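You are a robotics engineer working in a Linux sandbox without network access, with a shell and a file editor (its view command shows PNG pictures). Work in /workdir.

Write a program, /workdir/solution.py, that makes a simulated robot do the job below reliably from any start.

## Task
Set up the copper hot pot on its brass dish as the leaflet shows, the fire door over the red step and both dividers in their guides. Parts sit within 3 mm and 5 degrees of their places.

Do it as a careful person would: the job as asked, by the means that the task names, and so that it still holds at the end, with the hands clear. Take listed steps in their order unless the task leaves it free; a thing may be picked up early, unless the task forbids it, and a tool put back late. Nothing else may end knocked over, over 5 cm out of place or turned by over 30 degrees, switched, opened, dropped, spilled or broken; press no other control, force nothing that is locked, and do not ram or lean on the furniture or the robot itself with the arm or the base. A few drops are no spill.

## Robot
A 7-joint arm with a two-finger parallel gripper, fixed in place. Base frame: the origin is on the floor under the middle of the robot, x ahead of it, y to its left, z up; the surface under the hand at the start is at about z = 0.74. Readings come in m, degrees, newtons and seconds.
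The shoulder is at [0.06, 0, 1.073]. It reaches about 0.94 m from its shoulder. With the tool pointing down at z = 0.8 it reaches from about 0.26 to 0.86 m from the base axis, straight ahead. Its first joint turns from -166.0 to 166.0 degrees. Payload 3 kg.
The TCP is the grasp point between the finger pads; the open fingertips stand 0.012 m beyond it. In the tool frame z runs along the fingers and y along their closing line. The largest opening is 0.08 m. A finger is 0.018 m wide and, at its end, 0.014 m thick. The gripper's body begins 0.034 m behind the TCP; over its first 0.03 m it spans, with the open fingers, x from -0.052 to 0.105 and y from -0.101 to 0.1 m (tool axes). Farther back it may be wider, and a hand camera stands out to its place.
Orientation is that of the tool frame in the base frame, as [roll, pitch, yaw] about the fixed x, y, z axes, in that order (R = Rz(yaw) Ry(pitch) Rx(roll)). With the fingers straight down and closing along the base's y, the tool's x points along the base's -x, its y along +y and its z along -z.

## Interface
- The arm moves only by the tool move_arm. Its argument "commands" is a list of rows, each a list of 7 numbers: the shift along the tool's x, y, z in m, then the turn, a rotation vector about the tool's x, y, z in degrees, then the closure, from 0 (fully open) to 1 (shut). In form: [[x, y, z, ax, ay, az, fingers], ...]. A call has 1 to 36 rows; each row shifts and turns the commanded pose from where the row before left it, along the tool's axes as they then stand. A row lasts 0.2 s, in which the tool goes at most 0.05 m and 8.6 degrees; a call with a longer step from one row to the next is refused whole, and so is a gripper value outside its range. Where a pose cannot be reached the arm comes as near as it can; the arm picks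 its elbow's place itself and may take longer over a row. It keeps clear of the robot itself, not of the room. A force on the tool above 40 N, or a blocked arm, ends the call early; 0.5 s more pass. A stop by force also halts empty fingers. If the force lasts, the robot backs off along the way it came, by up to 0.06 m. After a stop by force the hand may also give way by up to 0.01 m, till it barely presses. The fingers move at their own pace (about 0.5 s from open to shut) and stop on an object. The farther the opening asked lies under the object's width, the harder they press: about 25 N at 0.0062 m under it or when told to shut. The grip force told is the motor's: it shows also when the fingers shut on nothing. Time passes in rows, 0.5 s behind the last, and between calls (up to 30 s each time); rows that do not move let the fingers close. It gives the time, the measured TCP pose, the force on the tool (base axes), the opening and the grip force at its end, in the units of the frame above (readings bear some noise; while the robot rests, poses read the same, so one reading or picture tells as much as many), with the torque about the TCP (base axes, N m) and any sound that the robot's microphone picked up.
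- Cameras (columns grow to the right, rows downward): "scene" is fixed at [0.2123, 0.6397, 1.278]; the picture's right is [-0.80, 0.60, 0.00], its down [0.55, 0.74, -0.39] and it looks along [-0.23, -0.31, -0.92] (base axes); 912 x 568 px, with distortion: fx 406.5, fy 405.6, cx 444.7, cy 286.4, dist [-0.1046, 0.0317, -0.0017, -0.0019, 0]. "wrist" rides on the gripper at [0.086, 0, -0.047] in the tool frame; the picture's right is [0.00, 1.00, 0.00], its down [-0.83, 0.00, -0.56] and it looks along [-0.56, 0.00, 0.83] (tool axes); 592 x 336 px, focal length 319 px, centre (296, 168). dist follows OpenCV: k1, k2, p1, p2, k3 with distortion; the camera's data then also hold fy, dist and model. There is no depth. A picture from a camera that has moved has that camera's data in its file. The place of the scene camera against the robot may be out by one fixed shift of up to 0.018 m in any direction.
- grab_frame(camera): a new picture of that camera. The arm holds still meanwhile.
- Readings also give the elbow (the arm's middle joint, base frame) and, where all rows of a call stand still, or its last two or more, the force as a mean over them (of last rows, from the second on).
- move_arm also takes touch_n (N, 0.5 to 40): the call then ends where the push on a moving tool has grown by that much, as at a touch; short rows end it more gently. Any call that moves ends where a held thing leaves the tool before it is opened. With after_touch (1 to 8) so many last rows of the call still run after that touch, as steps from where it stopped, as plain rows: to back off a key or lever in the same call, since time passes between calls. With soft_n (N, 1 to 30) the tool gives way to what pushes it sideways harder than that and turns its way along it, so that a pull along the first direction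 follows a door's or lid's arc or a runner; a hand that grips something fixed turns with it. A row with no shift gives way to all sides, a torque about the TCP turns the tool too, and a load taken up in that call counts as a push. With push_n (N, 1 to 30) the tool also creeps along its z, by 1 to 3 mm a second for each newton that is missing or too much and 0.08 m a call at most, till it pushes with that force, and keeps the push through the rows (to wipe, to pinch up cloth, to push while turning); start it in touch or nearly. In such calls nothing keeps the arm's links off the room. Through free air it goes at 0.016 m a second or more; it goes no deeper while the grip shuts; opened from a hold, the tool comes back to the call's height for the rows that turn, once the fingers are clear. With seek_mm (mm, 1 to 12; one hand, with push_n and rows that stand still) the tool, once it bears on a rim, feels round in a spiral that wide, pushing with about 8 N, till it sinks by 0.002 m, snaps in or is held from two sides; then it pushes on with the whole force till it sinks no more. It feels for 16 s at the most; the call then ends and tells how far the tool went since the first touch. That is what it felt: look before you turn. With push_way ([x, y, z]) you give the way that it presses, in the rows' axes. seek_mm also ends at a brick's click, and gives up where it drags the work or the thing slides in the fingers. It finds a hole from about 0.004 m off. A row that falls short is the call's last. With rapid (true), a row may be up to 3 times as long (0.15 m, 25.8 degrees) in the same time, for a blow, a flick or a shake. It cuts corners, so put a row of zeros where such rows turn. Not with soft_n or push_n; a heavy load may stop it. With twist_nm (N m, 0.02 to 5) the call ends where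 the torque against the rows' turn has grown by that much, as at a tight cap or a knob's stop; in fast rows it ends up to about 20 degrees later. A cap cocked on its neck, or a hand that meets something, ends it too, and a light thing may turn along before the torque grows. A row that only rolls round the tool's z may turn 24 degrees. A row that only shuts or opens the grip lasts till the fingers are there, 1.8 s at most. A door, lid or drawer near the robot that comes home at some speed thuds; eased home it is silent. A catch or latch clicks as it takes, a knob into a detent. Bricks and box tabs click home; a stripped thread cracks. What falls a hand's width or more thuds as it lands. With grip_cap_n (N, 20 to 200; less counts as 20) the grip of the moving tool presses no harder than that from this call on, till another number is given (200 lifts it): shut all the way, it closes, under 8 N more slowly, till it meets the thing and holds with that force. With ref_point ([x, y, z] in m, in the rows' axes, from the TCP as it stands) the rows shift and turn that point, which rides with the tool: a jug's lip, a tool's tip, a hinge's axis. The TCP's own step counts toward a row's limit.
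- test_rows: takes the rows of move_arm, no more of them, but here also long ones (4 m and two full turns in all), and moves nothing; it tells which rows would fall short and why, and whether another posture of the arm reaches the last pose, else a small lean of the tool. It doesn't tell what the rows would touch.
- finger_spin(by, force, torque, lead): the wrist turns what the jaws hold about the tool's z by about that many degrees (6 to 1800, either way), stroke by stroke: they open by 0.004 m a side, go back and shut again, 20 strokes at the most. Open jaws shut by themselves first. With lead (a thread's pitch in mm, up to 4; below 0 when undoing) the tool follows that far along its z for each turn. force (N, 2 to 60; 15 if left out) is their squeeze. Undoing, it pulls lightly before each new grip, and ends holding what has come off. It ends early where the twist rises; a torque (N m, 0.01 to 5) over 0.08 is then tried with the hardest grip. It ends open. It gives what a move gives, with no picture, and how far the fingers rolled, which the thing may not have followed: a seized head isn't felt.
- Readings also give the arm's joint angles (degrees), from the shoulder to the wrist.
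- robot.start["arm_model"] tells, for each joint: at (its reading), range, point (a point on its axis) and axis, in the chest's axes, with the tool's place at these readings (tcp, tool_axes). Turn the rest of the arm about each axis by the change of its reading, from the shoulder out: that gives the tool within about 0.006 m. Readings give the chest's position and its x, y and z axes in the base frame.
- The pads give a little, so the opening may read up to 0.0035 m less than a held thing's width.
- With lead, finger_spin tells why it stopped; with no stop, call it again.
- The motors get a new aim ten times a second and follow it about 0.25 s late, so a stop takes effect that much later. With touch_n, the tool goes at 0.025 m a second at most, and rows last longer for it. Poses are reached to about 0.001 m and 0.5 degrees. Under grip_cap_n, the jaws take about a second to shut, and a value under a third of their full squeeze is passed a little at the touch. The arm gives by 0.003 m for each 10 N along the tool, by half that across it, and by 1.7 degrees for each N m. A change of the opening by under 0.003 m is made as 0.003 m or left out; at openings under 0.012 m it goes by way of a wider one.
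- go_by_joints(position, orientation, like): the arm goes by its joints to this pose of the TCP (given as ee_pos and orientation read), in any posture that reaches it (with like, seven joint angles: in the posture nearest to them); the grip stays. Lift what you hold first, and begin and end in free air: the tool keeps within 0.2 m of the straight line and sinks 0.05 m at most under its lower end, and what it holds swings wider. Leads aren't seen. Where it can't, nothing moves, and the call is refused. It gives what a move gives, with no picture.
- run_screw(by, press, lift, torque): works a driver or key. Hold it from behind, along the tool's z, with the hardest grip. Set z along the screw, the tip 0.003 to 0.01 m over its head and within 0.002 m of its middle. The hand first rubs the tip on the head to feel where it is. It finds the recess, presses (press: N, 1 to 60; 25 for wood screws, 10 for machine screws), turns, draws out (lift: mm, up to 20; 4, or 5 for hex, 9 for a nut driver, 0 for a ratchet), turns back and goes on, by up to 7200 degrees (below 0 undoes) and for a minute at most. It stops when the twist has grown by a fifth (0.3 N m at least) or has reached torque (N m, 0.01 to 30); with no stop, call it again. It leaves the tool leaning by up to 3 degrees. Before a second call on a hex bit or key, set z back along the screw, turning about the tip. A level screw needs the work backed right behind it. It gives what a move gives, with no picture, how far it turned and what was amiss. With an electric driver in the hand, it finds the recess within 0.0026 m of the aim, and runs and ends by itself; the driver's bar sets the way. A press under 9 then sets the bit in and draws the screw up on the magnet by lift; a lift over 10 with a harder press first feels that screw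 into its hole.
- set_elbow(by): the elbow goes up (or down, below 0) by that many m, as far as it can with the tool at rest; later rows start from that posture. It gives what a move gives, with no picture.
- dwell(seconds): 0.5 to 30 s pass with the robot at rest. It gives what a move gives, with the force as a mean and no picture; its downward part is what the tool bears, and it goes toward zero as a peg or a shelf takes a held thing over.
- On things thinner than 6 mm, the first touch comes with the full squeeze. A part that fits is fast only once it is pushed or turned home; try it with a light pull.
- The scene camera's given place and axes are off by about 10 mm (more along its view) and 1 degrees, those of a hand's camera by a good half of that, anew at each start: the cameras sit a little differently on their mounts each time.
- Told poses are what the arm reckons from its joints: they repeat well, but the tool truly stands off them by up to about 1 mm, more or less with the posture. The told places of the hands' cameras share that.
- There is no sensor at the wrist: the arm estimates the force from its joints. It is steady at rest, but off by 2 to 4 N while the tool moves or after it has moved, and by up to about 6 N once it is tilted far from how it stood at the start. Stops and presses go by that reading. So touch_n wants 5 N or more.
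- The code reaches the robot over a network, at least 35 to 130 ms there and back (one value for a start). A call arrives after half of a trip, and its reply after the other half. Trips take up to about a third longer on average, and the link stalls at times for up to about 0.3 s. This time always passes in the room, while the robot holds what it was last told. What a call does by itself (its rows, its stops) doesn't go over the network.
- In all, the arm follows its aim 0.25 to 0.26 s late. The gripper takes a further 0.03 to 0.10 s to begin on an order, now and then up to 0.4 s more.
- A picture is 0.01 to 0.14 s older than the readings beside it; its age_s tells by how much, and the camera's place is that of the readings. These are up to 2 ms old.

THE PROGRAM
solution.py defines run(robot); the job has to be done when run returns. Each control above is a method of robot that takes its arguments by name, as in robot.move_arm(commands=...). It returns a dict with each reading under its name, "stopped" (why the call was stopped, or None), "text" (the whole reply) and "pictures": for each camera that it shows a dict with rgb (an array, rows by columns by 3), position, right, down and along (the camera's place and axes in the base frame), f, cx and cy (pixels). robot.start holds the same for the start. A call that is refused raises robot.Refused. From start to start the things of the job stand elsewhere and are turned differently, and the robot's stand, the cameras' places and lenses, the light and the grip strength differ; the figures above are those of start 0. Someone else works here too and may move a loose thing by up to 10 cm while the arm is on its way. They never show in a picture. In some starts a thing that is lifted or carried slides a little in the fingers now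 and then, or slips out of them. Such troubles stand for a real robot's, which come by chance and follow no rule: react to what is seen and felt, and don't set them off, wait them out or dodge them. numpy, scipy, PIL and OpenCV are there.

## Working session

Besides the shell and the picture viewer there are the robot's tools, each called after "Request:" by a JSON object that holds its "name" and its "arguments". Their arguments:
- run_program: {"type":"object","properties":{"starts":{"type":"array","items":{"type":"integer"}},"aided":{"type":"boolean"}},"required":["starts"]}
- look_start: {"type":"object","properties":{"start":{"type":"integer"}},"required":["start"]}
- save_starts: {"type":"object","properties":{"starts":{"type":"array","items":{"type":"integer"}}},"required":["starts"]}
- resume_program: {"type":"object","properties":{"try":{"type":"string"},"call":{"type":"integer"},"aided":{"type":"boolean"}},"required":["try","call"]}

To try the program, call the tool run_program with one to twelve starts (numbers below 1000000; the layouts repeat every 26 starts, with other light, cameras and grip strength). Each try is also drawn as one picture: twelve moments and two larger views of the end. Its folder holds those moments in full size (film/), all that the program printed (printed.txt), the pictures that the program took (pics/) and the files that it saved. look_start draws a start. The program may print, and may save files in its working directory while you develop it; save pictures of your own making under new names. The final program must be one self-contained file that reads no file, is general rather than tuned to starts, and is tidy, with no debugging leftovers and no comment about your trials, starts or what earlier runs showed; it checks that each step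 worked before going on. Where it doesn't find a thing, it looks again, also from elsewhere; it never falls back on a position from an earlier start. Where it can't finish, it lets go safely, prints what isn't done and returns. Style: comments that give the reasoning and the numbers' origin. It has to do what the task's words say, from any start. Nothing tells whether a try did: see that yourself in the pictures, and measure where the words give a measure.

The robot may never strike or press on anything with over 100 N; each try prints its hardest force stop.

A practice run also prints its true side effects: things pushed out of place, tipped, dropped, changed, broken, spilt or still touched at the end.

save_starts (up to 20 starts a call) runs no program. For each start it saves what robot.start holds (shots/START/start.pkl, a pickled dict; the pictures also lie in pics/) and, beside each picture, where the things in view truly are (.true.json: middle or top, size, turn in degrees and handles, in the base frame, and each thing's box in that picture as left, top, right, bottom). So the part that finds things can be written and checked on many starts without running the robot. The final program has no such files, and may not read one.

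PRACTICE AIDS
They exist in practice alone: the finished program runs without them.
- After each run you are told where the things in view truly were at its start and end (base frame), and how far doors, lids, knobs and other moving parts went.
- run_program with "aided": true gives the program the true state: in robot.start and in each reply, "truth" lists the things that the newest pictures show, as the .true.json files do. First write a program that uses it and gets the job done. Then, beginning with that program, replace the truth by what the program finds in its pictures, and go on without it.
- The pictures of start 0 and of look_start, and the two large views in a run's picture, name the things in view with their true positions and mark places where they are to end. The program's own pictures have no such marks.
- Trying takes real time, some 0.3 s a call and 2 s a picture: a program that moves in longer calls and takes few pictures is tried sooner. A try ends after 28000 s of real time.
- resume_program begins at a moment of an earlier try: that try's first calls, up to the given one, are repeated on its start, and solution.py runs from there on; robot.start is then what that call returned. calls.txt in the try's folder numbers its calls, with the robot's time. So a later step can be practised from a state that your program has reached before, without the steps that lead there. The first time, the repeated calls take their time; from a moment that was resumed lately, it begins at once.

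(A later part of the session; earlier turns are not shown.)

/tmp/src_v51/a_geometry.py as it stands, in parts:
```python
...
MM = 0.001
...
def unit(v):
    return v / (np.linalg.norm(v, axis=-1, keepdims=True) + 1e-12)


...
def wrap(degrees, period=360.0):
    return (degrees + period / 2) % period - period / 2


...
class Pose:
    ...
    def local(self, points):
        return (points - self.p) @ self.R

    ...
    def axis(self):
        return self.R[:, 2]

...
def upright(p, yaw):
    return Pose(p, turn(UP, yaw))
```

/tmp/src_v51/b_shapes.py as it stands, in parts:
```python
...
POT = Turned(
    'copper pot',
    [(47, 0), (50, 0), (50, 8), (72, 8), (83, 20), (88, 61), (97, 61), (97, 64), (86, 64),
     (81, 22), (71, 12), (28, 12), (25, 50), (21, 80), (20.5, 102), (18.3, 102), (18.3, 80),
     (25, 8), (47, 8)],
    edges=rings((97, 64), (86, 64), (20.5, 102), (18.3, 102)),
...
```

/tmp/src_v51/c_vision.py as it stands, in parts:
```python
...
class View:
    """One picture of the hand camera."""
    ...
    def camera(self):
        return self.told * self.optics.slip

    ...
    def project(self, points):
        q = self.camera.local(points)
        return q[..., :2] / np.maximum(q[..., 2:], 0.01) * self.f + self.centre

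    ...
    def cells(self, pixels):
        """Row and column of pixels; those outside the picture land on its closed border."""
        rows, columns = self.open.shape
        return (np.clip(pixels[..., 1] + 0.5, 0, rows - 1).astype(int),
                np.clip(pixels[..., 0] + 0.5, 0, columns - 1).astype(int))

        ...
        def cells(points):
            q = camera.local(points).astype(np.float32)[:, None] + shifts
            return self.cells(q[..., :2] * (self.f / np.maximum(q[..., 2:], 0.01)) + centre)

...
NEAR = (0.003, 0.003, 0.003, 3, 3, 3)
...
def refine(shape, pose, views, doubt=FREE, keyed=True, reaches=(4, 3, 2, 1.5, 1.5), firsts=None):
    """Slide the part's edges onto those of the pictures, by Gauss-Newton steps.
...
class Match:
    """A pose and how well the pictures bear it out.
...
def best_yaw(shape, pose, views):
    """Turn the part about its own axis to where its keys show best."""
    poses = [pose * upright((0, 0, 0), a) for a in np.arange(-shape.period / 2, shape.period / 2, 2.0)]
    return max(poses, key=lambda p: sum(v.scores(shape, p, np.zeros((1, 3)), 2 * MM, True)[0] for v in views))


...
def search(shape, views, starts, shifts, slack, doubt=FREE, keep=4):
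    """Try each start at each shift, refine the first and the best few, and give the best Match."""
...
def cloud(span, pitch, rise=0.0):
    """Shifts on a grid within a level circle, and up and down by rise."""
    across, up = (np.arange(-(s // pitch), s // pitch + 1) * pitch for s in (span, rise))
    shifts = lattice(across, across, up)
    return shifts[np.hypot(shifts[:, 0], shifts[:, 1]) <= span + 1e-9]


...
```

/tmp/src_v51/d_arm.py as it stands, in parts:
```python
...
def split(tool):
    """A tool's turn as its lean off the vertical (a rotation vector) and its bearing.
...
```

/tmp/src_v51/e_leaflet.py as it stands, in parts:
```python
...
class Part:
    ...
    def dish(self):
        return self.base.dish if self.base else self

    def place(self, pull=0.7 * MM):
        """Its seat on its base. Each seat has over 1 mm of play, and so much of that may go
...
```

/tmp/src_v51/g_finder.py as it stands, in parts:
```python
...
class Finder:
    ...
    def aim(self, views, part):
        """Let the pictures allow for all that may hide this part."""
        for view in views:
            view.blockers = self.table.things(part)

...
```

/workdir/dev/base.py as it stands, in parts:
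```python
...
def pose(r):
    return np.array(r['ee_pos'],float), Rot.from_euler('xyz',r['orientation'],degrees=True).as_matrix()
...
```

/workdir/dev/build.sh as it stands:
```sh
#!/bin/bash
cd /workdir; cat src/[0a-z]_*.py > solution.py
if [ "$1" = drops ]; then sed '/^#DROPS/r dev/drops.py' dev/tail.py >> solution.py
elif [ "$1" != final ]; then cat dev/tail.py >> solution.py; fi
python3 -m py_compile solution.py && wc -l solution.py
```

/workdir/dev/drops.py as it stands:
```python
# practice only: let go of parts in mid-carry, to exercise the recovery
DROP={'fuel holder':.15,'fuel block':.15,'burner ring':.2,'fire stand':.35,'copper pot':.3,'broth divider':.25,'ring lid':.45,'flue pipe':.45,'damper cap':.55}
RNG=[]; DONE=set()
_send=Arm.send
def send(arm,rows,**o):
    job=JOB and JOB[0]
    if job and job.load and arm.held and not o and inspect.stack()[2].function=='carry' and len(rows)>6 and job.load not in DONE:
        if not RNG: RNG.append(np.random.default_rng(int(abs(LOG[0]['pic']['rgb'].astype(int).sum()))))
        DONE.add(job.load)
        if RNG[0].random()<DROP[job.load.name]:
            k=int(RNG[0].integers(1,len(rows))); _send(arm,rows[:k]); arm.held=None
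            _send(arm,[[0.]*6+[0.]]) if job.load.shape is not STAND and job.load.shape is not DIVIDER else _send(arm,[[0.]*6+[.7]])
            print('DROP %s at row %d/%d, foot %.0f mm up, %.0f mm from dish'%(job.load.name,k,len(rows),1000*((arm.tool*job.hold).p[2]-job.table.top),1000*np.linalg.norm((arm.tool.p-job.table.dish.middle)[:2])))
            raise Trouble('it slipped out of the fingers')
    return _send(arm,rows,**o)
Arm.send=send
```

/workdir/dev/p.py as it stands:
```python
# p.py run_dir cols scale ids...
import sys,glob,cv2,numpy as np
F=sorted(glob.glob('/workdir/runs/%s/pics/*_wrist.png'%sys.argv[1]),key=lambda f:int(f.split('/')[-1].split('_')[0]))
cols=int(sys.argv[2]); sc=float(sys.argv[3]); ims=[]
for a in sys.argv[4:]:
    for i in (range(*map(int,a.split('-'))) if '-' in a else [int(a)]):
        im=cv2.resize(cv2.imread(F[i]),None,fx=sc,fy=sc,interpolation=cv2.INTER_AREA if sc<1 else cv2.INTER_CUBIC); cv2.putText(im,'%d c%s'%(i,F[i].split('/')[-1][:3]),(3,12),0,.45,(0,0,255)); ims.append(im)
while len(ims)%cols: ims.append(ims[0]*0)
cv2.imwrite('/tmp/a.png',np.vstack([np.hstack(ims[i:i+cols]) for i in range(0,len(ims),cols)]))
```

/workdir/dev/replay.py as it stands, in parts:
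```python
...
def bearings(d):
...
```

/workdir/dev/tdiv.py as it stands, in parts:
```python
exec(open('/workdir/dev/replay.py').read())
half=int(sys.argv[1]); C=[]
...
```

View /tmp/a.png

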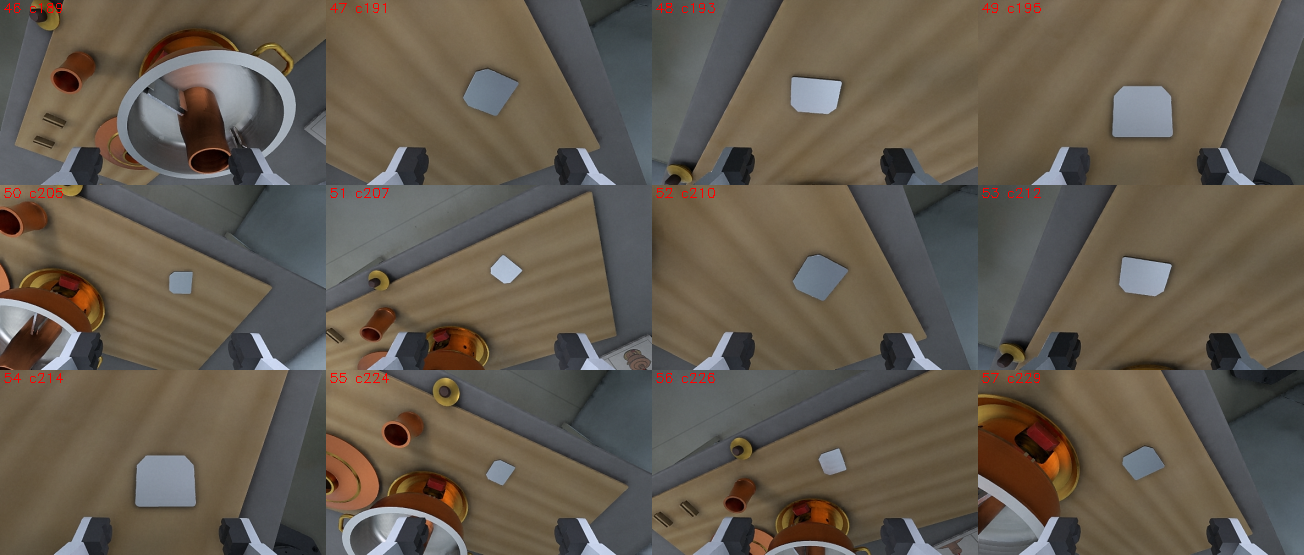

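```bash
cd /workdir && dev/build.sh final && cp -r src /tmp/src_v53 && cp solution.py /tmp/sol_v53.py && tail -12 solution.py
```

```text
2131 solution.py
            if tries[part] > 20 or part.searches > 4:
                return
            self.attempt(part.name, self.fit_in, part)


def run(robot):
    job = Job(robot)
    job.work()
    with contextlib.suppress(robot.Refused):
        job.arm.rise()
    left = [part.name for part in job.table.parts if not part.placed]
    print('Not done. Not in place: ' + ', '.join(left) if left else 'The hot pot is set up.')
```

Request:
{"name": "run_program", "arguments": {"starts": [1065,1066,1067,1068,1069,1070,1071,1072,1073,1074]}}

```text
start 1065: the program ran to its end; ended at 505 s after 213 calls; force stops 0; side effects: none; picture: runs/053_start1065/film.png
truly, at the start (base frame, m): fuel holder middle [0.083, 0.561, 0.763], turned -45.0 degrees; fuel block middle [0.138, 0.506, 0.766], turned -45.0 degrees; burner ring middle [0.196, 0.448, 0.765], turned -45.0 degrees; fire stand middle [-0.008, 0.638, 0.783], turned -138.0 degrees; copper pot middle [0.131, 0.757, 0.803], turned 130.0 degrees; broth divider middle [0.39, 0.26, 0.774], turned -45.0 degrees; broth divider middle [0.447, 0.204, 0.774], turned -45.0 degrees; ring lid middle [0.527, 0.358, 0.77], turned -30.0 degrees; flue pipe middle [0.359, 0.309, 0.783], turned -114.0 degrees; damper cap middle [0.423, 0.126, 0.759], turned 55.0 degrees; bamboo board middle [0.309, 0.504, 0.752], turned -45.0 degrees; brass dish middle [0.341, 0.536, 0.76], turned -45.0 degrees
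truly, at the end (base frame, m): copper pot middle [0.341, 0.536, 0.862], turned 135.0 degrees; ring lid middle [0.341, 0.537, 0.887], turned -15.0 degrees; flue pipe middle [0.341, 0.537, 0.934], turned -100.0 degrees; damper cap middle [0.341, 0.536, 0.973], turned 86.0 degrees; bamboo board middle [0.309, 0.504, 0.752], turned -45.0 degrees
The hot pot is set up.

start 1066: the program ran to its end; ended at 506 s after 213 calls; force stops 0; side effects: none; picture: runs/053_start1066/film.png
truly, at the start (base frame, m): fuel holder middle [0.058, 0.593, 0.763], turned 41.0 degrees; fuel block middle [0.319, 0.485, 0.759], turned -55.0 degrees; burner ring middle [0.183, 0.566, 0.765], turned 167.0 degrees; fire stand middle [-0.133, 0.564, 0.783], turned -100.0 degrees; copper pot middle [-0.02, 0.741, 0.803], turned 0.0 degrees; broth divider middle [0.442, 0.56, 0.774], turned 0.0 degrees; broth divider middle [0.522, 0.56, 0.774], turned 0.0 degrees; ring lid middle [0.461, 0.761, 0.77], turned -119.0 degrees; flue pipe middle [0.352, 0.555, 0.783], turned 0.0 degrees; damper cap middle [0.275, 0.581, 0.766], turned -154.0 degrees; bamboo board middle [0.212, 0.675, 0.752], turned 0.0 degrees
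truly, at the end (base frame, m): copper pot middle [0.212, 0.72, 0.862], turned 0.0 degrees; ring lid middle [0.212, 0.72, 0.887], turned -104.0 degrees; flue pipe middle [0.212, 0.72, 0.934], turned 29.0 degrees; damper cap middle [0.213, 0.72, 0.973], turned -169.0 degrees; bamboo board middle [0.212, 0.675, 0.752], turned 0.0 degrees
The hot pot is set up.

start 1067: the program ran to its end; ended at 739 s after 290 calls; force stops 0; side effects: none; picture: runs/053_start1067/film.png
truly, at the start (base frame, m): fuel holder middle [0.224, 0.561, 0.763], turned -45.0 degrees; fuel block middle [0.305, 0.531, 0.766], turned -97.0 degrees; burner ring middle [0.338, 0.43, 0.765], turned -23.0 degrees; fire stand middle [0.098, 0.657, 0.78], turned -179.0 degrees; copper pot middle [0.333, 0.715, 0.803], turned -45.0 degrees; broth divider middle [0.532, 0.26, 0.774], turned -45.0 degrees; broth divider middle [0.588, 0.204, 0.774], turned -45.0 degrees; ring lid middle [0.699, 0.385, 0.77], turned 87.0 degrees; flue pipe middle [0.47, 0.288, 0.783], turned 132.0 degrees; damper cap middle [0.389, 0.361, 0.766], turned 138.0 degrees; bamboo board middle [0.45, 0.504, 0.752], turned -45.0 degrees; brass dish middle [0.482, 0.536, 0.76], turned -45.0 degrees
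truly, at the end (base frame, m): copper pot middle [0.484, 0.536, 0.862], turned -46.0 degrees; ring lid middle [0.483, 0.536, 0.887], turned 101.0 degrees; flue pipe middle [0.483, 0.536, 0.934], turned 146.0 degrees; damper cap middle [0.483, 0.536, 0.973], turned 136.0 degrees; brass dish middle [0.482, 0.536, 0.76], turned -45.0 degrees; bamboo board middle [0.45, 0.504, 0.752], turned -45.0 degrees
brass dish: it has been moved
burner ring: it has been moved
fuel block: things round it have changed
copper pot: it slipped out of the fingers
broth divider: it slipped out of the fingers
The hot pot is set up.

start 1068: the program ran to its end; ended at 545 s after 229 calls; force stops 0; side effects: none; picture: runs/053_start1068/film.png
truly, at the start (base frame, m): fuel holder middle [0.354, 0.484, 0.763], turned -17.0 degrees; fuel block middle [0.539, 0.156, 0.76], turned -26.0 degrees; burner ring middle [0.422, 0.31, 0.765], turned 30.0 degrees; fire stand middle [0.247, 0.544, 0.783], turned 121.0 degrees; copper pot middle [0.439, 0.609, 0.803], turned -45.0 degrees; broth divider middle [0.638, 0.154, 0.774], turned -45.0 degrees; broth divider middle [0.694, 0.098, 0.774], turned -45.0 degrees; ring lid middle [0.781, 0.308, 0.77], turned 120.0 degrees; flue pipe middle [0.634, 0.212, 0.783], turned -68.0 degrees; damper cap middle [0.518, 0.259, 0.766], turned -164.0 degrees; bamboo board middle [0.556, 0.398, 0.752], turned -45.0 degrees; brass dish middle [0.588, 0.43, 0.76], turned -45.0 degrees
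truly, at the end (base frame, m): fire stand middle [0.588, 0.429, 0.788], turned -45.0 degrees; copper pot middle [0.588, 0.43, 0.862], turned -46.0 degrees; ring lid middle [0.588, 0.431, 0.887], turned 134.0 degrees; flue pipe middle [0.588, 0.43, 0.934], turned -53.0 degrees; damper cap middle [0.588, 0.43, 0.973], turned -163.0 degrees; brass dish middle [0.588, 0.43, 0.76], turned -45.0 degrees; bamboo board middle [0.556, 0.398, 0.752], turned -45.0 degrees; hot pot leaflet middle [0.61, 0.787, 0.873], turned -52.0 degrees
The hot pot is set up.

start 1069: the program ran to its end; ended at 503 s after 213 calls; force stops 0; side effects: none; picture: runs/053_start1069/film.png
truly, at the start (base frame, m): fuel holder middle [0.014, 0.48, 0.763], turned 17.0 degrees; fuel block middle [0.09, 0.467, 0.766], turned 12.0 degrees; burner ring middle [0.231, 0.47, 0.765], turned 25.0 degrees; fire stand middle [-0.099, 0.499, 0.781], turned 170.0 degrees; copper pot middle [0.03, 0.691, 0.803], turned 0.0 degrees; broth divider middle [0.492, 0.51, 0.774], turned 0.0 degrees; broth divider middle [0.572, 0.51, 0.774], turned 0.0 degrees; ring lid middle [0.496, 0.707, 0.77], turned -4.0 degrees; flue pipe middle [0.44, 0.51, 0.783], turned 146.0 degrees; damper cap middle [0.336, 0.538, 0.766], turned -76.0 degrees; bamboo board middle [0.262, 0.625, 0.752], turned 0.0 degrees; brass dish middle [0.262, 0.67, 0.76], turned 0.0 degrees
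truly, at the end (base frame, m): copper pot middle [0.261, 0.67, 0.862], turned 1.0 degrees; ring lid middle [0.262, 0.669, 0.887], turned 11.0 degrees; flue pipe middle [0.261, 0.67, 0.934], turned 176.0 degrees; damper cap middle [0.261, 0.67, 0.973], turned -60.0 degrees; brass dish middle [0.262, 0.67, 0.76], turned 0.0 degrees; bamboo board middle [0.262, 0.625, 0.752], turned 0.0 degrees; hot pot leaflet middle [0.09, 0.939, 0.873], turned -4.0 degrees
The hot pot is set up.

start 1070: the program ran to its end; ended at 702 s after 302 calls; force stops 0; side effects: none; picture: runs/053_start1070/film.png
truly, at the start (base frame, m): fuel holder middle [0.356, 0.499, 0.763], turned -131.0 degrees; fuel block middle [0.252, 0.475, 0.766], turned 120.0 degrees; burner ring middle [0.641, 0.274, 0.765], turned -164.0 degrees; fire stand middle [0.2, 0.591, 0.78], turned -46.0 degrees; copper pot middle [0.439, 0.609, 0.803], turned -45.0 degrees; broth divider middle [0.638, 0.154, 0.774], turned -45.0 degrees; broth divider middle [0.694, 0.098, 0.774], turned -45.0 degrees; ring lid middle [0.812, 0.212, 0.77], turned 136.0 degrees; flue pipe middle [0.578, 0.152, 0.783], turned -55.0 degrees; damper cap middle [0.483, 0.241, 0.766], turned 164.0 degrees; bamboo board middle [0.556, 0.398, 0.752], turned -45.0 degrees; brass dish middle [0.588, 0.43, 0.76], turned -45.0 degrees
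truly, at the end (base frame, m): fire stand middle [0.588, 0.429, 0.788], turned -47.0 degrees; copper pot middle [0.588, 0.43, 0.862], turned -46.0 degrees; ring lid middle [0.589, 0.43, 0.887], turned 165.0 degrees; flue pipe middle [0.588, 0.43, 0.934], turned -41.0 degrees; damper cap middle [0.588, 0.43, 0.973], turned -177.0 degrees; brass dish middle [0.589, 0.43, 0.76], turned -45.0 degrees; bamboo board middle [0.557, 0.398, 0.752], turned -45.0 degrees; hot pot leaflet middle [0.626, 0.765, 0.873], turned -39.0 degrees
copper pot: it does not go in
The hot pot is set up.

start 1071: the program ran to its end; ended at 1304 s after 368 calls; force stops 0; side effects: none; picture: runs/053_start1071/film.png
truly, at the start (base frame, m): fuel holder middle [0.062, 0.555, 0.763], turned 0.0 degrees; fuel block middle [0.115, 0.486, 0.754], turned 19.0 degrees; burner ring middle [0.222, 0.514, 0.765], turned 147.0 degrees; fire stand middle [-0.046, 0.567, 0.783], turned 0.0 degrees; copper pot middle [0.03, 0.741, 0.803], turned 0.0 degrees; broth divider middle [0.492, 0.56, 0.774], turned 0.0 degrees; broth divider middle [0.572, 0.56, 0.774], turned 0.0 degrees; ring lid middle [0.539, 0.723, 0.77], turned -70.0 degrees; flue pipe middle [0.388, 0.486, 0.772], turned 161.0 degrees; damper cap middle [0.324, 0.59, 0.766], turned -21.0 degrees; bamboo board middle [0.262, 0.675, 0.752], turned 0.0 degrees; brass dish middle [0.262, 0.72, 0.76], turned 0.0 degrees
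truly, at the end (base frame, m): fire stand middle [0.263, 0.72, 0.788], turned -2.0 degrees; copper pot middle [0.262, 0.72, 0.862], turned -1.0 degrees; ring lid middle [0.264, 0.72, 0.887], turned -57.0 degrees; damper cap middle [0.324, 0.59, 0.766], turned -21.0 degrees
fuel holder: it slipped out of the fingers
copper pot: it does not go in
flue pipe: it slipped out of the fingers
flue pipe: it is nowhere to be seen
flue pipe: it is nowhere to be seen
flue pipe: it is nowhere to be seen
flue pipe: it is nowhere to be seen
flue pipe: it is nowhere to be seen
Not done. Not in place: flue pipe, damper cap

start 1072: the program ran to its end; ended at 505 s after 213 calls; force stops 0; side effects: none; picture: runs/053_start1072/film.png
truly, at the start (base frame, m): fuel holder middle [0.012, 0.555, 0.763], turned 0.0 degrees; fuel block middle [0.154, 0.491, 0.76], turned 136.0 degrees; burner ring middle [0.194, 0.583, 0.765], turned -112.0 degrees; fire stand middle [-0.112, 0.543, 0.783], turned 59.0 degrees; copper pot middle [-0.02, 0.741, 0.803], turned 0.0 degrees; broth divider middle [0.442, 0.56, 0.774], turned 0.0 degrees; broth divider middle [0.522, 0.56, 0.774], turned 0.0 degrees; ring lid middle [0.507, 0.741, 0.77], turned -166.0 degrees; flue pipe middle [0.287, 0.585, 0.783], turned 129.0 degrees; damper cap middle [0.389, 0.489, 0.757], turned 169.0 degrees; bamboo board middle [0.212, 0.675, 0.752], turned 0.0 degrees
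truly, at the end (base frame, m): copper pot middle [0.212, 0.72, 0.862], turned 0.0 degrees; ring lid middle [0.212, 0.721, 0.887], turned -121.0 degrees; flue pipe middle [0.212, 0.72, 0.934], turned 99.0 degrees; damper cap middle [0.212, 0.72, 0.973], turned -157.0 degrees; brass dish middle [0.212, 0.72, 0.76], turned 0.0 degrees; bamboo board middle [0.212, 0.675, 0.752], turned 0.0 degrees; hot pot leaflet middle [-0.012, 1.01, 0.873], turned 10.0 degrees
The hot pot is set up.

start 1073: the program ran to its end; ended at 534 s after 229 calls; force stops 0; side effects: none; picture: runs/053_start1073/film.png
truly, at the start (base frame, m): fuel holder middle [0.058, 0.547, 0.763], turned -86.0 degrees; fuel block middle [0.344, 0.441, 0.76], turned 173.0 degrees; burner ring middle [0.222, 0.47, 0.765], turned 76.0 degrees; fire stand middle [-0.046, 0.517, 0.783], turned 0.0 degrees; copper pot middle [0.03, 0.691, 0.803], turned 0.0 degrees; broth divider middle [0.492, 0.51, 0.774], turned 0.0 degrees; broth divider middle [0.572, 0.51, 0.774], turned 0.0 degrees; ring lid middle [0.546, 0.666, 0.77], turned -83.0 degrees; flue pipe middle [0.447, 0.508, 0.783], turned -126.0 degrees; damper cap middle [0.305, 0.533, 0.766], turned -28.0 degrees; bamboo board middle [0.262, 0.625, 0.752], turned 0.0 degrees; brass dish middle [0.262, 0.67, 0.76], turned 0.0 degrees
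truly, at the end (base frame, m): copper pot middle [0.263, 0.671, 0.862], turned -2.0 degrees; ring lid middle [0.263, 0.669, 0.887], turned -70.0 degrees; flue pipe middle [0.263, 0.671, 0.934], turned -113.0 degrees; damper cap middle [0.263, 0.67, 0.973], turned -18.0 degrees; bamboo board middle [0.262, 0.625, 0.752], turned 0.0 degrees
damper cap: it slipped out of the fingers
The hot pot is set up.

start 1074: the program ran to its end; ended at 734 s after 311 calls; force stops 0; side effects: none; picture: runs/053_start1074/film.png
truly, at the start (base frame, m): fuel holder middle [0.062, 0.555, 0.763], turned 0.0 degrees; fuel block middle [0.228, 0.578, 0.766], turned -69.0 degrees; burner ring middle [0.21, 0.492, 0.761], turned -19.0 degrees; fire stand middle [-0.091, 0.56, 0.783], turned 14.0 degrees; copper pot middle [0.03, 0.741, 0.803], turned 0.0 degrees; broth divider middle [0.492, 0.56, 0.774], turned 0.0 degrees; broth divider middle [0.572, 0.56, 0.774], turned 0.0 degrees; ring lid middle [0.526, 0.758, 0.77], turned 107.0 degrees; flue pipe middle [0.393, 0.585, 0.783], turned 114.0 degrees; damper cap middle [0.318, 0.57, 0.766], turned 98.0 degrees
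truly, at the end (base frame, m): copper pot middle [0.263, 0.72, 0.862], turned 1.0 degrees; ring lid middle [0.263, 0.721, 0.887], turned 123.0 degrees; flue pipe middle [0.263, 0.721, 0.934], turned 70.0 degrees; damper cap middle [0.263, 0.721, 0.973], turned 113.0 degrees; brass dish middle [0.262, 0.72, 0.76], turned 0.0 degrees; bamboo board middle [0.262, 0.675, 0.752], turned 0.0 degrees
flue pipe: it slipped out of the fingers
The hot pot is set up.
```

```bash
cd /workdir && cat dev/inner.py; cat dev/replay.py
```

```text
# inner.py run: for each start, the last close pictures of block, burner, stand and dividers on the dish -> /tmp/a.png
import sys,glob,json,cv2,numpy as np
rows=[]
for d in sorted(glob.glob('/workdir/runs/%s_start*'%sys.argv[1])):
    if len(sys.argv)>2 and d[-4:] not in sys.argv[2:]: continue
    F=sorted(glob.glob(d+'/pics/*_wrist.json'),key=lambda f:int(f.split('/')[-1].split('_')[0])); J=[json.load(open(f)) for f in F]
    P=np.array([j['position'] for j in J]); A=np.array([j['along'] for j in J])
    def meet(ids):
        M=[np.eye(3)-np.outer(A[i],A[i]) for i in ids]
        return np.linalg.lstsq(sum(M),sum(m@P[i] for m,i in zip(M,ids)),rcond=None)[0]
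    dish=min((meet(range(k,k+5)) for k in range(2,7)),key=lambda p:sorted(np.linalg.norm(np.cross(p-P[i],A[i])) for i in range(2,11))[4]); T=[meet([i,i+1]) for i in range(len(F)-1)]
    ok=lambda i: np.linalg.norm(np.cross(T[i]-P[i],A[i]))<.005 and A[i]@A[i+1]<.95
    rad=lambda i: np.linalg.norm((T[i]-dish)[:2])
    def last(z,dz,lo,hi,dist,dd):
        c=[i for i in range(8,len(T)) if ok(i) and abs(T[i][2]-z)<dz and lo<=rad(i)<hi and abs(np.linalg.norm(T[i]-P[i])-dist)<dd]
        return c[-1] if c else None
    s=last(.787,.012,0,.025,.205,.02); v=last(.844,.012,.03,.08,.2,.06)
    ims=[]
    for i in (s,s and s+1,v,v and v+1):
        im=cv2.imread(F[i][:-4]+'png') if i else np.zeros((336,592,3),np.uint8)
        im=cv2.resize(im,None,fx=.6,fy=.6,interpolation=cv2.INTER_AREA); cv2.putText(im,'%s:%s'%(d[-4:],i),(3,14),0,.5,(0,0,255)); ims.append(im)
    rows.append(np.hstack(ims))
cv2.imwrite('/tmp/a.png',np.vstack(rows))
# replay: rebuild a job's bearings from a run's own pictures (final builds have no log)
exec(open('/workdir/dev/off.py').read())
import json
def pics(d):
    F=sorted(glob.glob('/workdir/runs/%s/pics/*_wrist.png'%d),key=lambda f:int(f.split('/')[-1].split('_')[0])); out=[]
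    for f in F:
        j=json.load(open(f[:-3]+'json')); j['rgb']=cv2.imread(f)[...,::-1].copy(); j['call']=int(f.split('/')[-1].split('_')[0]); out.append(j)
    return out
def bearings(d):
    P=pics(d); f='/workdir/dev/cache/%s.pkl'%d; j=Job(Fake()); T=j.table
    if not os.path.exists(f):
        n=[1]
        def picture():
            n[0]+=1; return View(P[n[0]-1],.08,j.optics)
        j.picture=picture; j.look=lambda *a: picture(); j.arm.move=lambda *a,**k: None
        j.robot.start=dict(j.robot.start,ee_pos=(View(P[0],.08,j.optics).tool.p).tolist())
        j.get_bearings(); tl=lambda p: p and (p.p,p.R)
        pickle.dump(dict(slip=tl(j.optics.slip),wood=j.optics.wood,board=tl(T.board),parts=[tl(p.pose) for p in T.parts]),open(f,'wb'))
    s=pickle.load(open(f,'rb')); j=Job(Fake()); T=j.table
    j.optics.slip=Pose(*s['slip']); j.optics.wood=s['wood']; T.board=Pose(*s['board']); T.racks=[T.board*r for r in RACKS]
    for p,q in zip(T.parts,s['parts']): p.pose=q and Pose(*q)
    T.dish.placed=True
    return j,P
def seat(j,n):
    for p in j.table.parts[1:n+1]: p.pose=p.place(0); p.placed=True
```

View /workdir/runs/053_start1071/film.png

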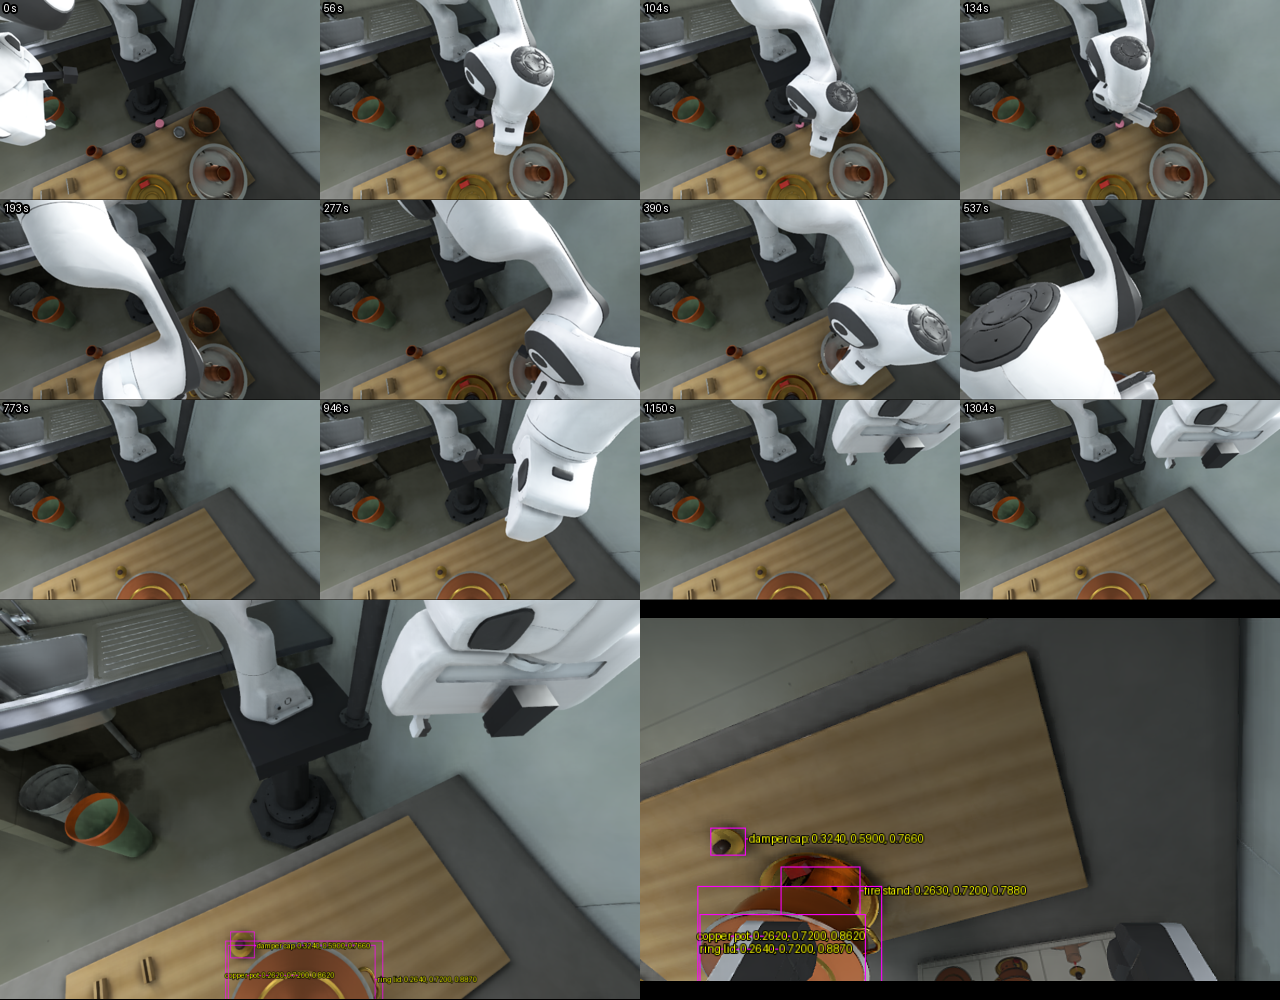

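```bash
cd /workdir && ls runs/053_start1071/pics/*_wrist.png | wc -l; python3 dev/inner.py 053 1065 1066 1067 1068 1069; cp /tmp/a.png /tmp/i1.png; python3 dev/inner.py 053 1070 1072 1073 1074; cp /tmp/a.png /tmp/i2.png; N=$(ls runs/053_start1071/pics/*_wrist.png | wc -l); python3 dev/p.py 053_start1071 5 0.45 $((N-60))-$((N-30))
```

```text
124
```

View /tmp/a.png

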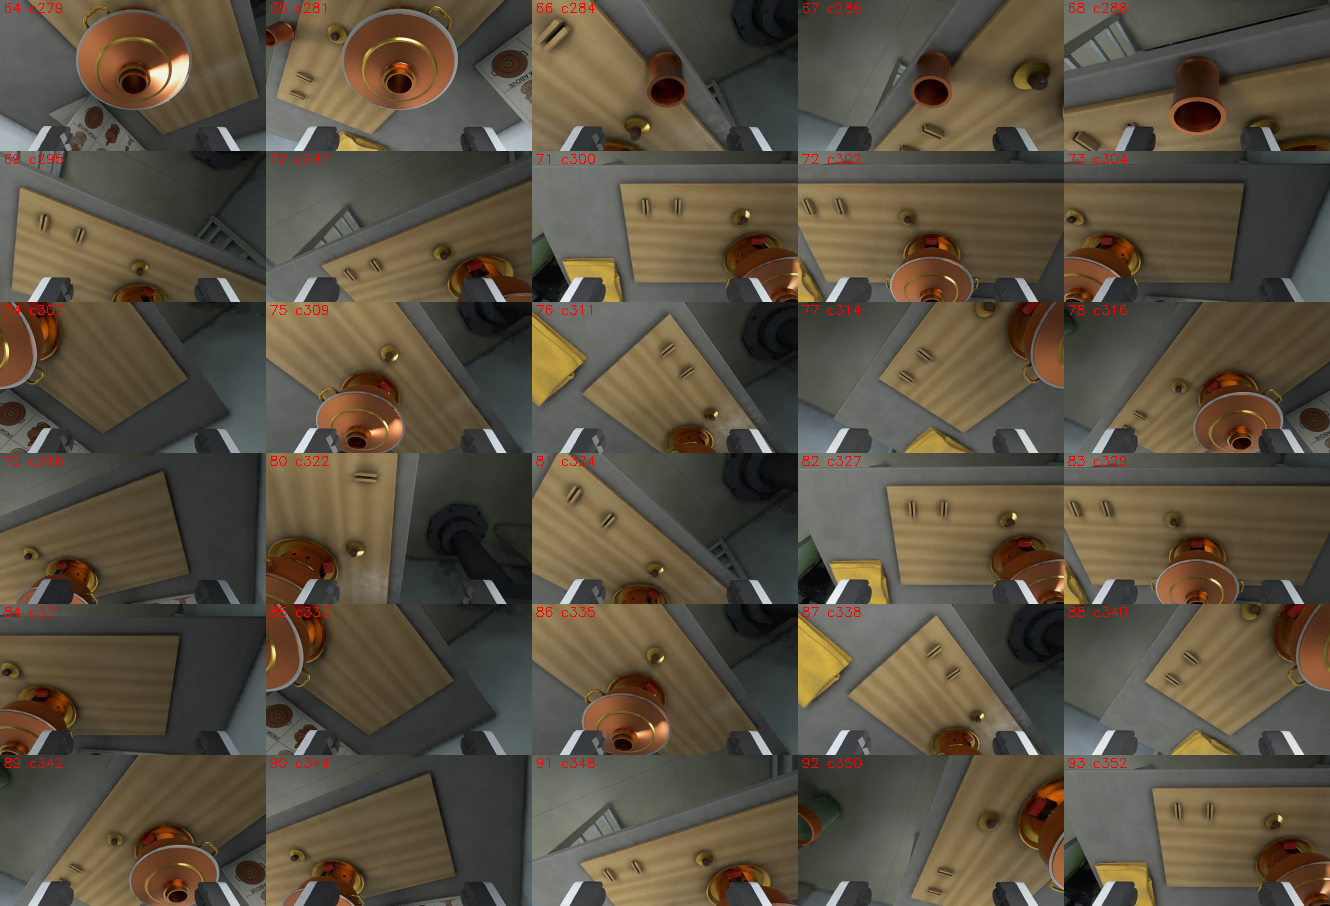

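View /tmp/i1.png

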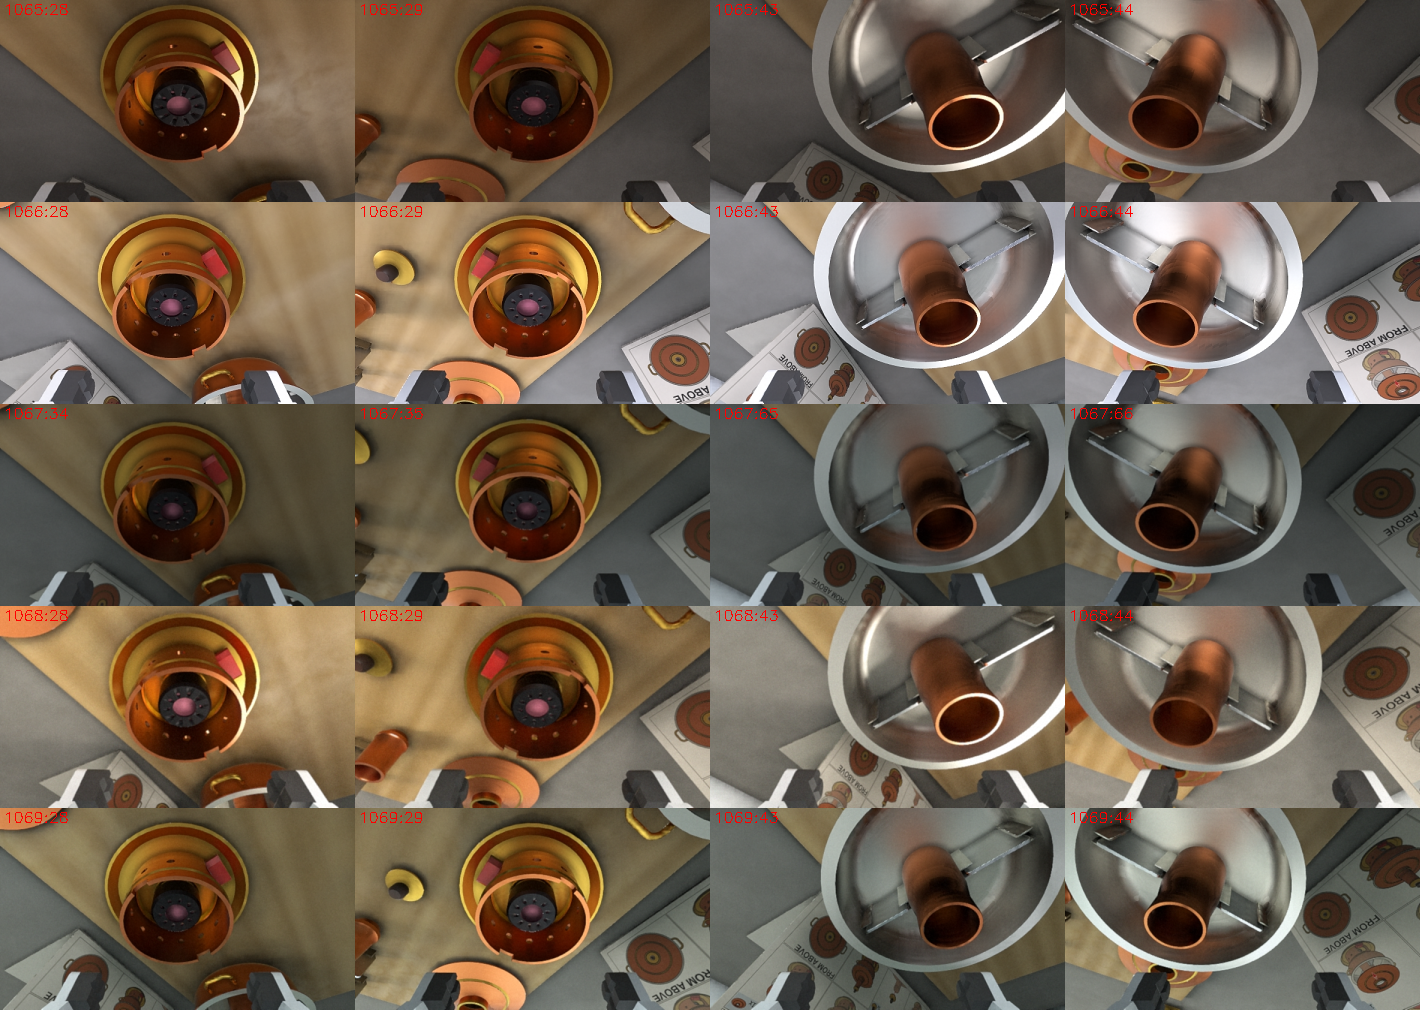

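View /tmp/i2.png

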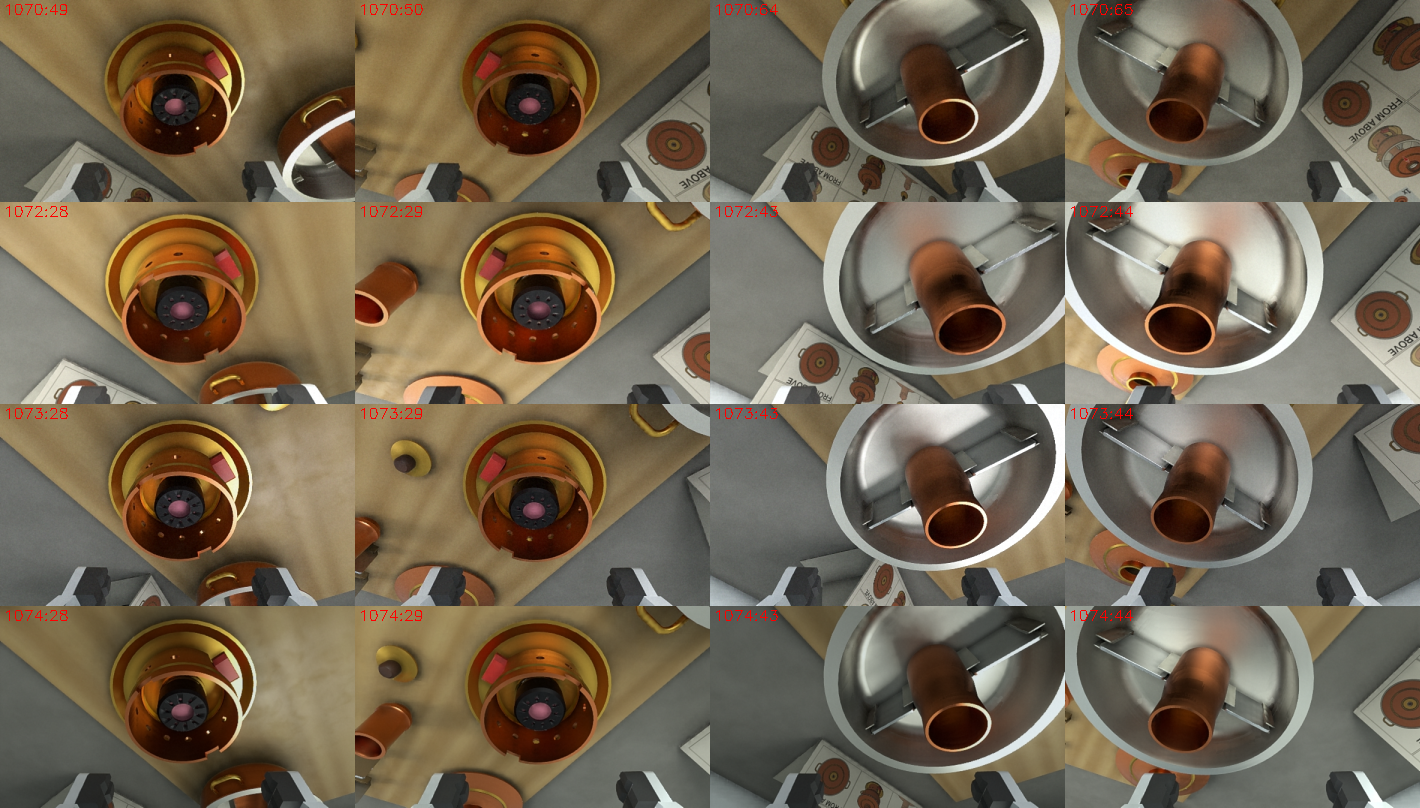

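```bash
cd /workdir && cat > dev/door.py <<'E'
# door.py run start:x,y,yaw ... : latest front view of the door, and measured offsets of the hidden parts
exec(open('/workdir/dev/replay.py').read())
ims=[]
for a in sys.argv[3:]:
    s,v=a.split(':'); x,y,yaw=map(float,v.split(',')); d='%s_start%s'%(sys.argv[1],s)
    j,P=bearings(d); T=j.table; D=upright([x,y,.752],yaw)
    V=[View(p,.08,j.optics) for p in P]; door=D([0,-.056,.025]); out=-D.R[:,1]
    ok=[i for i,w in enumerate(V) if i>26 and w.open[w.cells(w.project(door[None]))][0] and unit(w.camera.p-door)@out>.42 and w.camera.local(door)[2]>.05]
    best=sorted(ok,key=lambda i:-(unit(V[i].camera.p-door)@out-.6*np.linalg.norm(V[i].camera.p-door)+.004*i))[:1]
    for i in best:
        c=V[i].project(door); k=3.2*V[i].camera.local(door)[2]/.25
        im=cv2.warpAffine(P[i]['rgb'][...,::-1],np.array([[k,0,200-k*c[0]],[0,k,150-k*c[1]]]),(400,300),flags=cv2.INTER_CUBIC)
        im=np.clip(im*(110/im.mean()),0,255).astype(np.uint8); cv2.putText(im,'%s pic %d/%d'%(s,i,len(P)),(3,14),0,.5,(255,255,255)); ims.append(im)
    def meet(ids):
        M=[np.eye(3)-np.outer(V[i].camera.axis,V[i].camera.axis) for i in ids]
        return np.linalg.lstsq(sum(M),sum(m@V[i].camera.p for m,i in zip(M,ids)),rcond=None)[0]
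    o=s+' dish est-true %s'%((T.dish.pose.p-D.p)[:2]*1000)
    for n,p in enumerate(T.parts[1:8],1):
        p.pose=p.place(0); p.placed=True
        if p.shape is POT: pass
        c=[i for i in range(10,len(V)-1) if V[i].camera.axis@V[i+1].camera.axis<.95 and np.linalg.norm(meet([i,i+1])-p.middle)<.02
           and abs(np.linalg.norm(V[i].camera.p-p.middle)-.15-p.shape.radius)<.05]
        ms=[]
        for i in c:
            j.finder.aim(V[i:i+2],p); m=search(p.shape,V[i:i+2],[p.pose],cloud(5*MM,MM,MM),MM,NEAR)
            if p.shape.keys is not None: m=Match(p.shape,refine(p.shape,best_yaw(p.shape,m.pose,V[i:i+2]),V[i:i+2]),V[i:i+2])
            if m.believable and m.edges>.5: ms.append((i,m))
        if not ms: o+=' | %s ?'%p.name[-6:]; continue
        i,m=ms[-1]; off=m.pose(p.shape.middle)-p.middle
        o+=' | %s#%d %.1fmm'%(p.name[-6:],i,1000*np.linalg.norm(off))+(' %+.1f°'%wrap(m.pose.yaw-T.dish.pose.yaw,p.shape.period) if p.shape.period else '')
    print(o,flush=True)
cv2.imwrite(sys.argv[2],np.hstack(ims))
E
(timeout 560 python3 dev/door.py 053 /tmp/d1.png 1065:.341,.536,-45 1066:.212,.72,0 1067:.482,.536,-45 1068:.588,.43,-45 > /tmp/d1.txt 2>&1 &); timeout 560 python3 dev/door.py 053 /tmp/d2.png 1069:.262,.67,0 1070:.589,.43,-45 1072:.212,.72,0 1073:.262,.67,0 1074:.262,.72,0 > /tmp/d2.txt 2>&1; cat /tmp/d1.txt /tmp/d2.txt; python3 - <<'E'
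import cv2,numpy as np
a=np.hstack([cv2.imread('/tmp/d1.png'),cv2.imread('/tmp/d2.png')]); t=[a[:,i:i+400] for i in range(0,a.shape[1],400)]
while len(t)%3: t.append(t[0]*0)
cv2.imwrite('/tmp/a.png',np.vstack([np.hstack(t[i:i+3]) for i in range(0,len(t),3)]))
E
```

```text
1065 dish est-true [ 0.1 -1. ] | holder#13 0.9mm |  block#18 1.0mm | r ring#28 1.0mm |  stand#28 0.9mm -0.1° | er pot#33 0.9mm -0.2° | ivider#38 1.3mm -0.3° | ivider#43 1.5mm -0.0°
1066 dish est-true [-0.7 -0. ] | holder#18 1.9mm |  block#18 2.1mm | r ring#28 1.4mm |  stand#28 1.3mm -0.3° | er pot#33 1.0mm -0.3° | ivider#38 3.1mm -0.5° | ivider#43 1.2mm -0.8°
brass dish: it has been moved
1067 dish est-true [ 2.9 -5. ] | holder#15 3.6mm |  block#24 4.1mm | r ring#34 3.6mm |  stand#34 4.1mm +0.2° | er pot#44 4.1mm +0.2° | ivider#49 3.1mm +0.4° | ivider#65 4.4mm -0.3°
1068 dish est-true [ 0.3 -0.2] | holder#13 0.7mm |  block#18 2.4mm | r ring#28 2.0mm |  stand#28 0.9mm -0.4° | er pot#33 0.7mm -0.1° | ivider#38 3.1mm -0.2° | ivider#43 1.2mm -0.0°
1069 dish est-true [0.3 0.2] | holder#18 1.1mm |  block#18 2.0mm | r ring#28 1.3mm |  stand#28 1.3mm +0.3° | er pot#33 0.6mm +0.1° | ivider#38 1.4mm -0.6° | ivider#43 1.0mm -0.4°
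1070 dish est-true [-1.2 -0.6] | holder#18 2.0mm |  block#18 1.7mm | r ring#49 1.1mm |  stand#49 0.8mm -2.1° | er pot#54 0.9mm -2.3° | ivider#59 2.1mm -1.6° | ivider#64 1.2mm -1.2°
1072 dish est-true [ 0.5 -0.8] | holder#13 1.1mm |  block#18 1.2mm | r ring#28 1.0mm |  stand#28 0.8mm +0.0° | er pot#33 0.8mm -0.1° | ivider#38 1.7mm +0.2° | ivider#43 1.2mm -0.2°
1073 dish est-true [0.9 0.3] | holder#18 0.9mm |  block#18 1.6mm | r ring#28 1.3mm |  stand#28 0.5mm -1.9° | er pot#33 1.5mm -2.2° | ivider#38 1.5mm -2.2° | ivider#43 2.7mm -2.3°
1074 dish est-true [ 0.9 -0.1] | holder#18 1.1mm |  block#18 0.3mm | r ring#28 1.8mm |  stand#28 1.0mm +1.4° | er pot#33 1.7mm +1.8° | ivider#38 3.7mm +1.3° | ivider#43 1.4mm +1.3°
```

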